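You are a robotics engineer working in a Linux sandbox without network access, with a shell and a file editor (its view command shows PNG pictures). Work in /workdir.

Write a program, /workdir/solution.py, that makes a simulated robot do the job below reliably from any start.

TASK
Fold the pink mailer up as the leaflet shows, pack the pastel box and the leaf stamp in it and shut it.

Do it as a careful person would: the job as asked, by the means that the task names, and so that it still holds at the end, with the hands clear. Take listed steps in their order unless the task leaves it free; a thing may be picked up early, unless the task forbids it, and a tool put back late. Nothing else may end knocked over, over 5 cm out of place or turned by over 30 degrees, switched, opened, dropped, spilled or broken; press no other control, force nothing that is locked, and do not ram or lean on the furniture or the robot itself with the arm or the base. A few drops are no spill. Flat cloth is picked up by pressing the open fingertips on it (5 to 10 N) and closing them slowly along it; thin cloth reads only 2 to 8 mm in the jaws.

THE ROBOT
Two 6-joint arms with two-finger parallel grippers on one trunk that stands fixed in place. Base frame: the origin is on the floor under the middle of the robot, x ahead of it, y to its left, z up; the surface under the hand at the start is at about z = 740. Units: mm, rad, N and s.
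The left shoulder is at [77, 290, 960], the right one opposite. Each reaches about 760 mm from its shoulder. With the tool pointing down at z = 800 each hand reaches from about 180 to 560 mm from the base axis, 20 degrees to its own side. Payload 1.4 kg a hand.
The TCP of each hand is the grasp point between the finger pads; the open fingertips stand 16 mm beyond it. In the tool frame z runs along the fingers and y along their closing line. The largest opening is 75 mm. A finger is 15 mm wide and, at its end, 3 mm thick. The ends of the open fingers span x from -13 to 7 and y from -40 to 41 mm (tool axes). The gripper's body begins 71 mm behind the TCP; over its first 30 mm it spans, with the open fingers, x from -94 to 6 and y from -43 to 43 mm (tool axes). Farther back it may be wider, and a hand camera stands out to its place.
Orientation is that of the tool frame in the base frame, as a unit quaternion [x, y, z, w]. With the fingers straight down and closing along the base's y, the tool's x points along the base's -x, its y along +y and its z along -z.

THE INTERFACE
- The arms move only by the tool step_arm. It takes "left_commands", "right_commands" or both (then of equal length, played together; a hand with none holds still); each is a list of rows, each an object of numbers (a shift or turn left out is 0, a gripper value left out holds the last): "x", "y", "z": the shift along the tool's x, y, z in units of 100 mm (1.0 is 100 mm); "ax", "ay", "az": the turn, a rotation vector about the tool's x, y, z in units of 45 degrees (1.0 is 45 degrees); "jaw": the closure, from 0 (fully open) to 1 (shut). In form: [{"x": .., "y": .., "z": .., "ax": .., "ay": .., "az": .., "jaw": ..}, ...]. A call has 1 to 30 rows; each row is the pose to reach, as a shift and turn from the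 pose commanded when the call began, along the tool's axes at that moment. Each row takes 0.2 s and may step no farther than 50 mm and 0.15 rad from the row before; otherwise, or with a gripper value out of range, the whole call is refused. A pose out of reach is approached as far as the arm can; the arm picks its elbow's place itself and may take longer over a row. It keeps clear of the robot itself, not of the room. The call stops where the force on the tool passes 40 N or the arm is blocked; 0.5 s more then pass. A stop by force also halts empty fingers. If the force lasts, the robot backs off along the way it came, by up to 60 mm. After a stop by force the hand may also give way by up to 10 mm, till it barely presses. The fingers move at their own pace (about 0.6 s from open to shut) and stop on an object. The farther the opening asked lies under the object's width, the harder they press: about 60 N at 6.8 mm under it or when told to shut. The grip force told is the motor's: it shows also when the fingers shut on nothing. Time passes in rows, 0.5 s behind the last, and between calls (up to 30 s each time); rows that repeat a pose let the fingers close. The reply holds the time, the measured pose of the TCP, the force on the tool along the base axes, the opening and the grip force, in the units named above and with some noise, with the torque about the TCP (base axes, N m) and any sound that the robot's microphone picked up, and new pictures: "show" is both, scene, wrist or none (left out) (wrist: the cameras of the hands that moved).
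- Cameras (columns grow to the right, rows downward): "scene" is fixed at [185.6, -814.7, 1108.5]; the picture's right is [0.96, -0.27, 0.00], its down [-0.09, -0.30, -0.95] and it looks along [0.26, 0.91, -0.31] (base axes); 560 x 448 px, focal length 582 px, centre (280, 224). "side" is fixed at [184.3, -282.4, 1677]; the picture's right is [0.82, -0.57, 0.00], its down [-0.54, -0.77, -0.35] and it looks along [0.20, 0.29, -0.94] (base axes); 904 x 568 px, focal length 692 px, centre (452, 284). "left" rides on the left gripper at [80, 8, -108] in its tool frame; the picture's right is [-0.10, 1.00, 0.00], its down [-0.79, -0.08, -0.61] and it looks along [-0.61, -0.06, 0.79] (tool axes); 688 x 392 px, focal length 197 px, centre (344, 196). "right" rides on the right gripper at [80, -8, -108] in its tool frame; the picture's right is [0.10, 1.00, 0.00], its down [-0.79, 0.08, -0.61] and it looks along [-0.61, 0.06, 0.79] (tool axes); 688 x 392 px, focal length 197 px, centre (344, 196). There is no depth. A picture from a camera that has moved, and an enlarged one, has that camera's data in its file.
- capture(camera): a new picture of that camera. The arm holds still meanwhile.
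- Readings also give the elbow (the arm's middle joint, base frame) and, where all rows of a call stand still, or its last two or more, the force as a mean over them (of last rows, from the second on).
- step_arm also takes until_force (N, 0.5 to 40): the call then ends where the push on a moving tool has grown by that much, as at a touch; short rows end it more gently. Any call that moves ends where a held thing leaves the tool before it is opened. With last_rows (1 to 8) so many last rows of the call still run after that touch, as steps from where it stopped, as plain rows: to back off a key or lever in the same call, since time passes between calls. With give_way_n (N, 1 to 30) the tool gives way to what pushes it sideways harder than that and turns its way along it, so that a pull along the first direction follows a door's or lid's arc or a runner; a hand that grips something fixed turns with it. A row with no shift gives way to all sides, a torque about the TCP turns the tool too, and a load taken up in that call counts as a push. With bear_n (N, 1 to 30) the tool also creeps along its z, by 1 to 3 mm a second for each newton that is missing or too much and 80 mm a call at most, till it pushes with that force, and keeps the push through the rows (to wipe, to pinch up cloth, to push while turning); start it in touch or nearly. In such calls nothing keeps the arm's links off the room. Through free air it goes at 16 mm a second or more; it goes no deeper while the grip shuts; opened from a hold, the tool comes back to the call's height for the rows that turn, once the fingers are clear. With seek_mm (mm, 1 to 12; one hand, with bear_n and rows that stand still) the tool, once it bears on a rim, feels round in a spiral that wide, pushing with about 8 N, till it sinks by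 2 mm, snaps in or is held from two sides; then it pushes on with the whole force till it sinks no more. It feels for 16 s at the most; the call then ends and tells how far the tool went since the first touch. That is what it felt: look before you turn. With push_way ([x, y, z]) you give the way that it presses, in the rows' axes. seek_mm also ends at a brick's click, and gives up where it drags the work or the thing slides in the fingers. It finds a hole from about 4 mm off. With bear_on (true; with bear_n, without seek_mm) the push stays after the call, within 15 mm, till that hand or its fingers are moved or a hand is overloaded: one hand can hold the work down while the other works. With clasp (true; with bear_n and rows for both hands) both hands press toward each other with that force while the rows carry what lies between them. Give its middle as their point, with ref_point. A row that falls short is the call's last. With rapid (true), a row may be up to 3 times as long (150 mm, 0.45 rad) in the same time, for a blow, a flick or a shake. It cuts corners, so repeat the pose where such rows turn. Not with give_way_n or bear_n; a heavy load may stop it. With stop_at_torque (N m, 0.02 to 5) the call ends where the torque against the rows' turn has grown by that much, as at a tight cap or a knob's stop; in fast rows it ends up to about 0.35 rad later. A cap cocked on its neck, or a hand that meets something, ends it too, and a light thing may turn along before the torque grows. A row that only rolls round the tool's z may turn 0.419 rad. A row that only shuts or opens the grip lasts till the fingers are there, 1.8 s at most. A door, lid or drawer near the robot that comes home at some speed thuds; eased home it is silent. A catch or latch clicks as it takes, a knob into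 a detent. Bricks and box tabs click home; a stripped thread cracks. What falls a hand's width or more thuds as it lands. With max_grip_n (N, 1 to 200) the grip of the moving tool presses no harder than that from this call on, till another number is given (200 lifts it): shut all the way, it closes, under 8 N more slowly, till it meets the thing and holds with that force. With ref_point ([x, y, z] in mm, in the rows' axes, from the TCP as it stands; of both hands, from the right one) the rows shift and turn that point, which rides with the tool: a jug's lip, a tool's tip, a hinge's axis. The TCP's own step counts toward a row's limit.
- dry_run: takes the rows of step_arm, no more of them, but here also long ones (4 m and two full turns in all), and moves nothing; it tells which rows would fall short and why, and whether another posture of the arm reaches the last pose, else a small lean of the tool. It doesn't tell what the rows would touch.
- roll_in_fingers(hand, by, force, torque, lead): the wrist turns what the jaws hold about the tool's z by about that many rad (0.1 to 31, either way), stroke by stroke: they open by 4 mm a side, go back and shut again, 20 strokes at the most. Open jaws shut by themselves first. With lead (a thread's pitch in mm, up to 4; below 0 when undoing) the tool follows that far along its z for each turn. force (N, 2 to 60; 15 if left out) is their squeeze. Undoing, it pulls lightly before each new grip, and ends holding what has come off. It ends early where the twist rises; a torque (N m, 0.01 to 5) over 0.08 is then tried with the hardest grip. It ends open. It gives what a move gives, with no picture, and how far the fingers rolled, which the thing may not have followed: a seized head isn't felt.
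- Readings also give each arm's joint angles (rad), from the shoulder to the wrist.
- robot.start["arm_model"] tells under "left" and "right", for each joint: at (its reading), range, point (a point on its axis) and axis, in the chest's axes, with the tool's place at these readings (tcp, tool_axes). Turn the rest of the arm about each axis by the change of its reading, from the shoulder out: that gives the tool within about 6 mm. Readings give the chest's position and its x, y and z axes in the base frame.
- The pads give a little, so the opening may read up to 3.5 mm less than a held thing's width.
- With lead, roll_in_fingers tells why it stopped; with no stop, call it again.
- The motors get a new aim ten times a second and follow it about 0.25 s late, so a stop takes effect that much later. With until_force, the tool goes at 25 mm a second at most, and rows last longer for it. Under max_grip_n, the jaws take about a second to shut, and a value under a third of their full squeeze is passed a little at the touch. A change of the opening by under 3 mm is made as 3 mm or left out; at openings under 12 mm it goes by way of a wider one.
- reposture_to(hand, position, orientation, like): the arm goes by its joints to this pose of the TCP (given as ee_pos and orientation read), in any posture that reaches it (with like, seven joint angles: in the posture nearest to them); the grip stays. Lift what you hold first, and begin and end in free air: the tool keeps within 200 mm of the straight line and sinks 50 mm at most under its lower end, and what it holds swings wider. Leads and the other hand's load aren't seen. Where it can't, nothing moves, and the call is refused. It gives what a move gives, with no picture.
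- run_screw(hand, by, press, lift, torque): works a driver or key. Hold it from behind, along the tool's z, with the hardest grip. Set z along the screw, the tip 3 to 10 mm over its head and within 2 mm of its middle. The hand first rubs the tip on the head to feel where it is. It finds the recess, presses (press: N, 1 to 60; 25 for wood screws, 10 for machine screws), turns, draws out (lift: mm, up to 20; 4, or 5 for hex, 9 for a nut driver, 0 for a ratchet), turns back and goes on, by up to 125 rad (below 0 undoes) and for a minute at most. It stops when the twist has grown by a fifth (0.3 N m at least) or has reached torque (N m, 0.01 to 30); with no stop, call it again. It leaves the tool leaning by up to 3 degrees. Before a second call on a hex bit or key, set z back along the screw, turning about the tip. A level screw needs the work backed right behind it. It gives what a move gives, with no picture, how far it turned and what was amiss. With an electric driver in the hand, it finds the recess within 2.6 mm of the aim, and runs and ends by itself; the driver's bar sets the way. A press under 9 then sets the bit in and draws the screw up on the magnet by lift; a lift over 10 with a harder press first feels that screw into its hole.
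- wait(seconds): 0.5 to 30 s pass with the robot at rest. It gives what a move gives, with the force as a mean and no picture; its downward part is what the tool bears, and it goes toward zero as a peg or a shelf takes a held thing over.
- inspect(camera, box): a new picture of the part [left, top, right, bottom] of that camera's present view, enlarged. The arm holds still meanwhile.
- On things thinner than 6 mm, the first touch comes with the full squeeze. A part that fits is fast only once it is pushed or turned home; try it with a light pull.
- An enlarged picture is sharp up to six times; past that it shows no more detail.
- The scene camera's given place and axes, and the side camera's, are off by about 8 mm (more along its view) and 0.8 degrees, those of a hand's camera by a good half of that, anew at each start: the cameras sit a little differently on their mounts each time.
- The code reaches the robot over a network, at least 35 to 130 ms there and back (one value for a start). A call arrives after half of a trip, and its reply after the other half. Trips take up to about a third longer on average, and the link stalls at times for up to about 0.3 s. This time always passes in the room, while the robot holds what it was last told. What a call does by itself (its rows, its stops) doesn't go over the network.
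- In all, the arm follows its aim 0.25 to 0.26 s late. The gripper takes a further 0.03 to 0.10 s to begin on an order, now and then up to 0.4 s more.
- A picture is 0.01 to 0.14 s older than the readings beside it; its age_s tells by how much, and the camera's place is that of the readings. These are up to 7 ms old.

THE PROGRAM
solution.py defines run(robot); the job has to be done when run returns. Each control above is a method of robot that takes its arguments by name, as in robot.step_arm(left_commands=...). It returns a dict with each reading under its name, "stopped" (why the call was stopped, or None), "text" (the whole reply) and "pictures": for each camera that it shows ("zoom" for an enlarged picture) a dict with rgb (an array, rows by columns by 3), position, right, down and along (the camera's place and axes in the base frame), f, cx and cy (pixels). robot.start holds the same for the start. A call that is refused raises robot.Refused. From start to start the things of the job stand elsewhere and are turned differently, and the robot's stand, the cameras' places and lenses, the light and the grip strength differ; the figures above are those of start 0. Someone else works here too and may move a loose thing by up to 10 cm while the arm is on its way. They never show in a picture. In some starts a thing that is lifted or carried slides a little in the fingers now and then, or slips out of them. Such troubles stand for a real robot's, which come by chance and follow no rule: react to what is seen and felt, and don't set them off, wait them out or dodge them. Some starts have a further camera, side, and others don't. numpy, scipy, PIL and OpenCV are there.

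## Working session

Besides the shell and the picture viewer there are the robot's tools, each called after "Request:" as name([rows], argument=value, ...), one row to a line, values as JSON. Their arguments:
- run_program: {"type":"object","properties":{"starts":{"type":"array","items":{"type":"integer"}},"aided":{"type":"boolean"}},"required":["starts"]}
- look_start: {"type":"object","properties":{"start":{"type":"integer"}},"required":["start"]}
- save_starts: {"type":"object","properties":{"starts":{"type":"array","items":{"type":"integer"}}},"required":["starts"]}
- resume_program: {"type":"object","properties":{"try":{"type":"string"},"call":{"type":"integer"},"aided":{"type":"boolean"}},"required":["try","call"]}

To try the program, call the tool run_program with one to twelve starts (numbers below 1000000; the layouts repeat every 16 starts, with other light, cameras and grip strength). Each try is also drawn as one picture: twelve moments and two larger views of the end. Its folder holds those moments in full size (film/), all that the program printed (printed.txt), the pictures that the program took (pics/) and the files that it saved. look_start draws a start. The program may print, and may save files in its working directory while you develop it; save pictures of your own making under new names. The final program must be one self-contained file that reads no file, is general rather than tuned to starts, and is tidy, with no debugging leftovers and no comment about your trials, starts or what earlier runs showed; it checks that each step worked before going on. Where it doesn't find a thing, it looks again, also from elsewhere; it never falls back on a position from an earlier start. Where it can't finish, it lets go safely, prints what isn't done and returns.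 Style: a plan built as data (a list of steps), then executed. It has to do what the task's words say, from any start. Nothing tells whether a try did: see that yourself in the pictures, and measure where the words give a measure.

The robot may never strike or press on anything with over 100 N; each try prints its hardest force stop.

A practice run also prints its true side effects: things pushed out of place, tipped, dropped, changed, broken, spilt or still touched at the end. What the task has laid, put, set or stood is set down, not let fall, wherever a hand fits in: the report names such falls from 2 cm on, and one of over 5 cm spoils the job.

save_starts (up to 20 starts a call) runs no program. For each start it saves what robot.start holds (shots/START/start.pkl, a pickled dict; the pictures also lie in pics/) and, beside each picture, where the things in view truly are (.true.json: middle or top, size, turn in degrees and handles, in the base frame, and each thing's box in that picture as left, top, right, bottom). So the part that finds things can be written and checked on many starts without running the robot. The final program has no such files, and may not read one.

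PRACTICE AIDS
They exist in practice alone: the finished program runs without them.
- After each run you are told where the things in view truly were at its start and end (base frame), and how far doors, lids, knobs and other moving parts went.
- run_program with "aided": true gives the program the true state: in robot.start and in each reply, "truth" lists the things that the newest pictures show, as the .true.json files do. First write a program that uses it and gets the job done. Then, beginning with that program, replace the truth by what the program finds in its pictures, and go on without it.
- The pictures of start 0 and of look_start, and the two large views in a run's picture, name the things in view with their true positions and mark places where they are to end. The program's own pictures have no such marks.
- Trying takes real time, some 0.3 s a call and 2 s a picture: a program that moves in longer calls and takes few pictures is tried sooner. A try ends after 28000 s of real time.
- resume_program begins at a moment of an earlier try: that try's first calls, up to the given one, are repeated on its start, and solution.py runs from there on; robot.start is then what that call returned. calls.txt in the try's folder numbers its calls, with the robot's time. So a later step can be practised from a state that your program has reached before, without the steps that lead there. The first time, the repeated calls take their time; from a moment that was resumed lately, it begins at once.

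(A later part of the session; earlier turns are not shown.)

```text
truly, at the end (base frame, mm): pink mailer middle [355.0, 0.0, 741.0], turned -90.0 degrees; pastel box middle [357.0, 7.0, 752.0], turned 90.0 degrees; pink mailer inside top [359.0, -1.0, 743.0], turned -90.0 degrees; leaf stamp middle [349.0, -9.0, 770.0], turned -90.0 degrees; pink mailer right wall top middle [355.0, -86.0, 802.0], turned to 93.7 degrees (shut 90.0, open 0.0); pink mailer left wall top middle [356.0, 85.0, 802.0], turned to 92.8 degrees (shut 90.0, open 0.0); pink mailer right outer wall middle [355.0, -89.0, 772.0], turned to 89.6 degrees (shut 90.0, open 0.0); pink mailer left outer wall middle [356.0, 88.0, 772.0], turned to 89.6 degrees (shut 90.0, open 0.0); pink mailer left front ear middle [326.0, 85.0, 771.0], turned to 89.4 degrees (shut 90.0, open 0.0); pink mailer right inner wall middle [355.0, -82.0, 772.0], turned to 85.6 degrees (shut 90.0, open 0.0); pink mailer right lid wing middle [356.0, -77.0, 778.0], turned to 90.8 degrees (shut 90.0, open 0.0); pink mailer left inner wall middle [356.0, 81.0, 773.0], turned to 86.6 degrees (shut 90.0, open 0.0); pink mailer left lid wing middle [357.0, 75.0, 778.0], turned to 93.9 degrees (shut 90.0, open 0.0); pink mailer left back ear middle [384.0, 84.0, 770.0], turned to 89.5 degrees (shut 90.0, open 0.0); pink mailer lid middle [356.0, 0.0, 800.0], turned to 91.3 degrees (shut 90.0, open 0.0); pink mailer tuck flap middle [306.0, 0.0, 771.0], turned to 88.2 degrees (shut 90.0, open 0.0)
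truly, parts that move: pink mailer right inner wall turns from 90 (shut) to 0 (open) degrees: -0 at the start, -0 to 111 on the way, 85.6 at the end; pink mailer right wall top turns from 90 (shut) to 0 (open) degrees: -0 at the start, -0 to 99.3 on the way, 93.7 at the end; pink mailer right front ear turns from 90 (shut) to 0 (open) degrees: -0 at the start, -27.8 to 157.5 on the way, 89.4 at the end; pink mailer left front ear turns from 90 (shut) to 0 (open) degrees: -0 at the start, -27.8 to 157.1 on the way, 89.4 at the end; pink mailer right outer wall turns from 90 (shut) to 0 (open) degrees: -0 at the start, -0.2 to 90.4 on the way, 89.6 at the end; pink mailer front wall turns from 90 (shut) to 0 (open) degrees: 0 at the start, 0 to 148.6 on the way, 89.3 at the end; pink mailer left outer wall turns from 90 (shut) to 0 (open) degrees: -0 at the start, -0.2 to 90.4 on the way, 89.6 at the end; pink mailer left wall top turns from 90 (shut) to 0 (open) degrees: -0 at the start, -0 to 98.8 on the way, 92.8 at the end
The mailer is folded, packed and shut.

start 281: the program ran to its end; ended at 969 s after 410 calls; force stops 0; side effects: none; picture: runs/099_start281/film.png
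truly, at the start (base frame, mm): pink mailer middle [373.0, 29.0, 741.0], turned -110.0 degrees; pastel box middle [479.0, 321.0, 749.0], turned -139.0 degrees; pink mailer inside top [377.0, 28.0, 743.0], turned -110.0 degrees; leaf stamp middle [497.0, -303.0, 749.0], turned 50.0 degrees; pink mailer right inner wall middle [308.0, -145.0, 741.0], turned to -0.0 degrees (shut 90.0, open 0.0); pink mailer right wall top middle [320.0, -114.0, 741.0], turned to -0.0 degrees (shut 90.0, open 0.0); pink mailer right outer wall middle [332.0, -83.0, 741.0], turned to -0.0 degrees (shut 90.0, open 0.0); pink mailer right front ear middle [260.0, -44.0, 741.0], turned to -0.0 degrees (shut 90.0, open 0.0); pink mailer right back ear middle [411.0, -100.0, 741.0], turned to 0.0 degrees (shut 90.0, open 0.0); pink mailer right lid wing middle [491.0, -121.0, 741.0], turned to 0.0 degrees (shut 90.0, open 0.0); pink mailer front wall middle [297.0, 58.0, 741.0], turned to 0.0 degrees (shut 90.0, open 0.0); pink mailer back wall middle [450.0, 0.0, 741.0], turned to -0.0 degrees (shut 90.0, open 0.0); pink mailer lid middle [525.0, -28.0, 741.0], turned to -0.0 degrees (shut 90.0, open 0.0); pink mailer left front ear middle [335.0, 158.0, 741.0], turned to -0.0 degrees (shut 90.0, open 0.0); pink mailer left outer wall middle [415.0, 141.0, 741.0], turned to -0.0 degrees (shut 90.0, open 0.0); pink mailer left back ear middle [486.0, 102.0, 741.0], turned to 0.0 degrees (shut 90.0, open 0.0)
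truly, at the end (base frame, mm): pink mailer middle [367.0, 10.0, 741.0], turned -90.0 degrees; pastel box middle [478.0, 379.0, 749.0], turned -179.0 degrees; pink mailer inside top [371.0, 10.0, 743.0], turned -90.0 degrees; leaf stamp middle [497.0, -303.0, 749.0], turned 50.0 degrees; pink mailer right lid wing middle [421.0, -89.0, 852.0], turned to -0.2 degrees (shut 90.0, open 0.0); pink mailer left lid wing middle [400.0, 96.0, 853.0], turned to 66.2 degrees (shut 90.0, open 0.0); pink mailer right wall top middle [367.0, -75.0, 802.0], turned to 93.6 degrees (shut 90.0, open 0.0); pink mailer left wall top middle [366.0, 96.0, 802.0], turned to 92.5 degrees (shut 90.0, open 0.0); pink mailer right outer wall middle [367.0, -78.0, 772.0], turned to 89.6 degrees (shut 90.0, open 0.0); pink mailer left outer wall middle [366.0, 99.0, 772.0], turned to 89.5 degrees (shut 90.0, open 0.0); pink mailer left front ear middle [337.0, 95.0, 770.0], turned to 89.4 degrees (shut 90.0, open 0.0); pink mailer right front ear middle [338.0, -75.0, 770.0], turned to 89.4 degrees (shut 90.0, open 0.0); pink mailer right inner wall middle [367.0, -71.0, 772.0], turned to 85.7 degrees (shut 90.0, open 0.0); pink mailer left inner wall middle [366.0, 92.0, 773.0], turned to 86.8 degrees (shut 90.0, open 0.0); pink mailer right back ear middle [396.0, -75.0, 771.0], turned to 89.4 degrees (shut 90.0, open 0.0); pink mailer left back ear middle [395.0, 96.0, 771.0], turned to 89.4 degrees (shut 90.0, open 0.0)
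truly, parts that move: pink mailer right inner wall turns from 90 (shut) to 0 (open) degrees: -0 at the start, -0 to 105.1 on the way, 85.7 at the end; pink mailer right wall top turns from 90 (shut) to 0 (open) degrees: -0 at the start, -0 to 99.4 on the way, 93.6 at the end; pink mailer right outer wall turns from 90 (shut) to 0 (open) degrees: -0 at the start, -0.2 to 90.4 on the way, 89.6 at the end; pink mailer right front ear turns from 90 (shut) to 0 (open) degrees: -0 at the start, -27.6 to 156.6 on the way, 89.4 at the end; pink mailer right back ear turns from 90 (shut) to 0 (open) degrees: 0 at the start, -28 to 156.4 on the way, 89.4 at the end; pink mailer right lid wing turns from 90 (shut) to 0 (open) degrees: 0 at the start, -0.3 to 1.2 on the way, -0.2 at the end; pink mailer front wall turns from 90 (shut) to 0 (open) degrees: 0 at the start, 0 to 148.1 on the way, 90.2 at the end; pink mailer back wall turns from 90 (shut) to 0 (open) degrees: -0 at the start, -0.1 to 148.4 on the way, 89.3 at the end
Stopped: it was not possible to fold the left wing. Not done: fold the left wing; fold the right wing; fold the tuck flap; pack the pastel box; pack the leaf stamp; shut the lid.

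start 282: the program ran to its end; ended at 1293 s after 537 calls; force stops 0; side effects: none; picture: runs/099_start282/film.png
truly, at the start (base frame, mm): pink mailer middle [381.0, -99.0, 741.0], turned -71.0 degrees; pastel box middle [464.0, 224.0, 749.0], turned 102.0 degrees; pink mailer inside top [385.0, -97.0, 743.0], turned -71.0 degrees; leaf stamp middle [415.0, -385.0, 749.0], turned 61.0 degrees; pink mailer right front ear middle [339.0, -227.0, 741.0], turned to -0.0 degrees (shut 90.0, open 0.0); pink mailer right outer wall middle [419.0, -211.0, 741.0], turned to -0.0 degrees (shut 90.0, open 0.0); pink mailer left inner wall middle [321.0, 77.0, 741.0], turned to -0.0 degrees (shut 90.0, open 0.0); pink mailer front wall middle [304.0, -125.0, 741.0], turned to 0.0 degrees (shut 90.0, open 0.0); pink mailer right wall top middle [430.0, -243.0, 741.0], turned to -0.0 degrees (shut 90.0, open 0.0); pink mailer left wall top middle [331.0, 46.0, 741.0], turned to -0.0 degrees (shut 90.0, open 0.0); pink mailer right inner wall middle [441.0, -275.0, 741.0], turned to -0.0 degrees (shut 90.0, open 0.0); pink mailer left front ear middle [270.0, -23.0, 741.0], turned to -0.0 degrees (shut 90.0, open 0.0); pink mailer left outer wall middle [342.0, 14.0, 741.0], turned to -0.0 degrees (shut 90.0, open 0.0); pink mailer left back ear middle [422.0, 29.0, 741.0], turned to 0.0 degrees (shut 90.0, open 0.0); pink mailer right back ear middle [492.0, -174.0, 741.0], turned to 0.0 degrees (shut 90.0, open 0.0); pink mailer back wall middle [459.0, -72.0, 741.0], turned to -0.0 degrees (shut 90.0, open 0.0)
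truly, at the end (base frame, mm): pink mailer middle [366.0, 1.0, 741.0], turned -88.0 degrees; pastel box middle [363.0, 11.0, 752.0], turned 91.0 degrees; pink mailer inside top [370.0, 1.0, 743.0], turned -88.0 degrees; leaf stamp middle [364.0, -13.0, 770.0], turned 92.0 degrees; pink mailer left wall top middle [364.0, 86.0, 802.0], turned to 94.2 degrees (shut 90.0, open 0.0); pink mailer right wall top middle [368.0, -84.0, 802.0], turned to 94.3 degrees (shut 90.0, open 0.0); pink mailer left outer wall middle [364.0, 89.0, 772.0], turned to 89.6 degrees (shut 90.0, open 0.0); pink mailer left front ear middle [334.0, 85.0, 771.0], turned to 89.4 degrees (shut 90.0, open 0.0); pink mailer right outer wall middle [368.0, -88.0, 772.0], turned to 89.6 degrees (shut 90.0, open 0.0); pink mailer right front ear middle [339.0, -85.0, 771.0], turned to 89.4 degrees (shut 90.0, open 0.0); pink mailer left inner wall middle [364.0, 82.0, 772.0], turned to 85.2 degrees (shut 90.0, open 0.0); pink mailer left lid wing middle [365.0, 76.0, 778.0], turned to 94.1 degrees (shut 90.0, open 0.0); pink mailer right inner wall middle [368.0, -80.0, 772.0], turned to 85.0 degrees (shut 90.0, open 0.0); pink mailer right lid wing middle [369.0, -74.0, 778.0], turned to 95.9 degrees (shut 90.0, open 0.0); pink mailer left back ear middle [392.0, 87.0, 770.0], turned to 89.5 degrees (shut 90.0, open 0.0); pink mailer right back ear middle [397.0, -83.0, 770.0], turned to 89.5 degrees (shut 90.0, open 0.0)
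truly, parts that move: pink mailer right front ear turns from 90 (shut) to 0 (open) degrees: -0 at the start, -26.5 to 155.4 on the way, 89.4 at the end; pink mailer right outer wall turns from 90 (shut) to 0 (open) degrees: -0 at the start, -0.2 to 90.5 on the way, 89.6 at the end; pink mailer left inner wall turns from 90 (shut) to 0 (open) degrees: -0 at the start, -0.1 to 110.1 on the way, 85.2 at the end; pink mailer front wall turns from 90 (shut) to 0 (open) degrees: 0 at the start, 0 to 147.8 on the way, 89.2 at the end; pink mailer right wall top turns from 90 (shut) to 0 (open) degrees: -0 at the start, -0 to 99.2 on the way, 94.3 at the end; pink mailer left wall top turns from 90 (shut) to 0 (open) degrees: -0 at the start, -0 to 98.6 on the way, 94.2 at the end; pink mailer right inner wall turns from 90 (shut) to 0 (open) degrees: -0 at the start, -0 to 105 on the way, 85 at the end; pink mailer left front ear turns from 90 (shut) to 0 (open) degrees: -0 at the start, -26.5 to 159.9 on the way, 89.4 at the end
The mailer is folded, packed and shut.

start 283: the program ran to its end; ended at 1214 s after 509 calls; force stops 0; side effects: none; picture: runs/099_start283/film.png
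truly, at the start (base frame, mm): pink mailer middle [477.0, -16.0, 741.0], turned -58.0 degrees; pastel box middle [500.0, 221.0, 749.0], turned 154.0 degrees; pink mailer inside top [480.0, -14.0, 743.0], turned -58.0 degrees; leaf stamp middle [511.0, -395.0, 749.0], turned -20.0 degrees; yellow t-shirt middle [522.0, -623.0, 762.0], its own corners (two of the hem, then the upper outer ends) [[471.0, -630.0, 745.0], [490.0, -621.0, 742.0], [560.0, -680.0, 741.0], [438.0, -545.0, 741.0]], the middle of its top edge [570.0, -579.0, 742.0], 22% lying open; pink mailer left inner wall middle [378.0, 141.0, 741.0], turned to -0.0 degrees (shut 90.0, open 0.0); pink mailer left wall top middle [395.0, 113.0, 741.0], turned to -0.0 degrees (shut 90.0, open 0.0)
truly, at the end (base frame, mm): pink mailer middle [363.0, 6.0, 741.0], turned -87.0 degrees; pastel box middle [362.0, 17.0, 752.0], turned 94.0 degrees; pink mailer inside top [367.0, 6.0, 743.0], turned -87.0 degrees; leaf stamp middle [357.0, -1.0, 770.0], turned 93.0 degrees; pink mailer left wall top middle [359.0, 91.0, 802.0], turned to 93.9 degrees (shut 90.0, open 0.0); pink mailer right wall top middle [368.0, -79.0, 802.0], turned to 93.8 degrees (shut 90.0, open 0.0); pink mailer left outer wall middle [359.0, 94.0, 772.0], turned to 89.6 degrees (shut 90.0, open 0.0); pink mailer right front ear middle [338.0, -81.0, 771.0], turned to 89.4 degrees (shut 90.0, open 0.0); pink mailer right outer wall middle [368.0, -83.0, 772.0], turned to 89.6 degrees (shut 90.0, open 0.0); pink mailer left front ear middle [330.0, 89.0, 771.0], turned to 89.4 degrees (shut 90.0, open 0.0); pink mailer left inner wall middle [359.0, 87.0, 772.0], turned to 85.4 degrees (shut 90.0, open 0.0); pink mailer left lid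 wing middle [361.0, 82.0, 778.0], turned to 92.4 degrees (shut 90.0, open 0.0); pink mailer right inner wall middle [367.0, -75.0, 772.0], turned to 85.5 degrees (shut 90.0, open 0.0); pink mailer right lid wing middle [368.0, -69.0, 778.0], turned to 95.6 degrees (shut 90.0, open 0.0); pink mailer left back ear middle [388.0, 92.0, 770.0], turned to 89.5 degrees (shut 90.0, open 0.0); pink mailer right back ear middle [396.0, -78.0, 770.0], turned to 89.5 degrees (shut 90.0, open 0.0)
truly, parts that move: pink mailer left inner wall turns from 90 (shut) to 0 (open) degrees: -0 at the start, -0.1 to 109.7 on the way, 85.4 at the end; pink mailer left wall top turns from 90 (shut) to 0 (open) degrees: -0 at the start, -0 to 98.9 on the way, 93.9 at the end; pink mailer right front ear turns from 90 (shut) to 0 (open) degrees: -0 at the start, -28 to 156 on the way, 89.4 at the end; pink mailer left outer wall turns from 90 (shut) to 0 (open) degrees: -0 at the start, -0.2 to 90.4 on the way, 89.6 at the end; pink mailer front wall turns from 90 (shut) to 0 (open) degrees: 0 at the start, 0 to 148.7 on the way, 89.2 at the end; pink mailer left back ear turns from 90 (shut) to 0 (open) degrees: 0 at the start, -27.4 to 152.6 on the way, 89.5 at the end; pink mailer left front ear turns from 90 (shut) to 0 (open) degrees: -0 at the start, -28 to 158.6 on the way, 89.4 at the end; pink mailer right wall top turns from 90 (shut) to 0 (open) degrees: -0 at the start, -0 to 99.3 on the way, 93.8 at the end
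The mailer is folded, packed and shut.
```

```bash
cd /workdir && cp solution.py old/final_099.py && rm -rf old/v099 && cp -r dev old/v099 && cat runs/099_start281/printed.txt; ls runs/099_start281 runs/099_start281/pics | tail -60; tail -70 runs/099_start281/calls.txt | cut -c1-220; ls dev tools
```

```text
Stopped: it was not possible to fold the left wing. Not done: fold the left wing; fold the right wing; fold the tuck flap; pack the pastel box; pack the leaf stamp; shut the lid.
298_scene.json
298_scene.png
312_left.json
312_left.png
313_right.json
313_right.png
314_scene.json
314_scene.png
326_left.json
326_left.png
327_right.json
327_right.png
328_scene.json
328_scene.png
334_left.json
334_left.png
335_right.json
335_right.png
336_scene.json
336_scene.png
346_left.json
346_left.png
366_left.json
366_left.png
367_right.json
367_right.png
368_scene.json
368_scene.png
378_right.json
378_right.png
398_left.json
398_left.png
399_right.json
399_right.png
400_scene.json
400_scene.png
407_left.json
407_left.png
408_right.json
408_right.png
409_scene.json
409_scene.png
419_left.json
419_left.png
420_right.json
420_right.png
421_scene.json
421_scene.png
431_left.json
431_left.png
432_right.json
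432_right.png
433_scene.json
433_scene.png
443_left.json
443_left.png
444_right.json
444_right.png
445_scene.json
445_scene.png
341 785.2 s step_arm
342 791.6 s step_arm
343 797.2 s step_arm
344 799.1 s step_arm
345 802.3 s step_arm
346 804.9 s step_arm
347 807.1 s step_arm
348 808.4 s step_arm
349 809.6 s step_arm
350 813.8 s step_arm
351 814.9 s step_arm
352 817.4 s step_arm
353 820.1 s step_arm
354 822.1 s step_arm
355 826.3 s step_arm
356 829.6 s step_arm
357 831.8 s step_arm
358 835.0 s step_arm
359 835.0 s capture
360 835.1 s capture
361 835.2 s capture
362 842.2 s step_arm
363 844.9 s step_arm
364 847.0 s step_arm
365 848.6 s step_arm
366 854.2 s step_arm
367 855.9 s step_arm
368 856.0 s capture
369 856.0 s capture
370 856.1 s capture
371 863.2 s step_arm
372 865.9 s step_arm
373 869.3 s step_arm
374 873.7 s step_arm
375 878.0 s step_arm
376 881.8 s step_arm
377 885.0 s step_arm
378 886.7 s step_arm
379 892.3 s step_arm
380 892.3 s capture
381 892.4 s capture
382 892.5 s capture
383 899.1 s step_arm
384 902.1 s step_arm
385 905.5 s step_arm
386 909.9 s step_arm
387 914.2 s step_arm
388 918.0 s step_arm
389 921.1 s step_arm
390 922.9 s step_arm
391 928.4 s step_arm
392 928.5 s capture
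393 928.6 s capture
394 928.6 s capture
395 935.3 s step_arm
396 938.2 s step_arm
397 941.6 s step_arm
398 946.0 s step_arm
399 950.3 s step_arm
400 954.1 s step_arm
401 957.2 s step_arm
402 959.0 s step_arm
403 964.6 s step_arm
404 964.6 s capture
405 964.7 s capture
406 964.8 s capture
407 967.0 s reposture_to
408 967.7 s reposture_to
409 968.5 s reposture_to
410 969.2 s reposture_to
dev:
a_geom.py
b_arm.py
c_pic.py
d_flat.py
e_model.py
f_things.py
h_job.py
i_carry.py
j_fold.py
k_plan.py
z_dev.py

tools:
carve.py
dry.py
ear.py
ed.py
geo.py
layouts.py
lib.py
lk.py
mont.py
opt.py
pp.py
rect.py
shape.py
sheet.py
show.py
shut.py
shut2.py
shut3.py
shut4.py
shut5.py
starts.py
summ.py
tab.py
```

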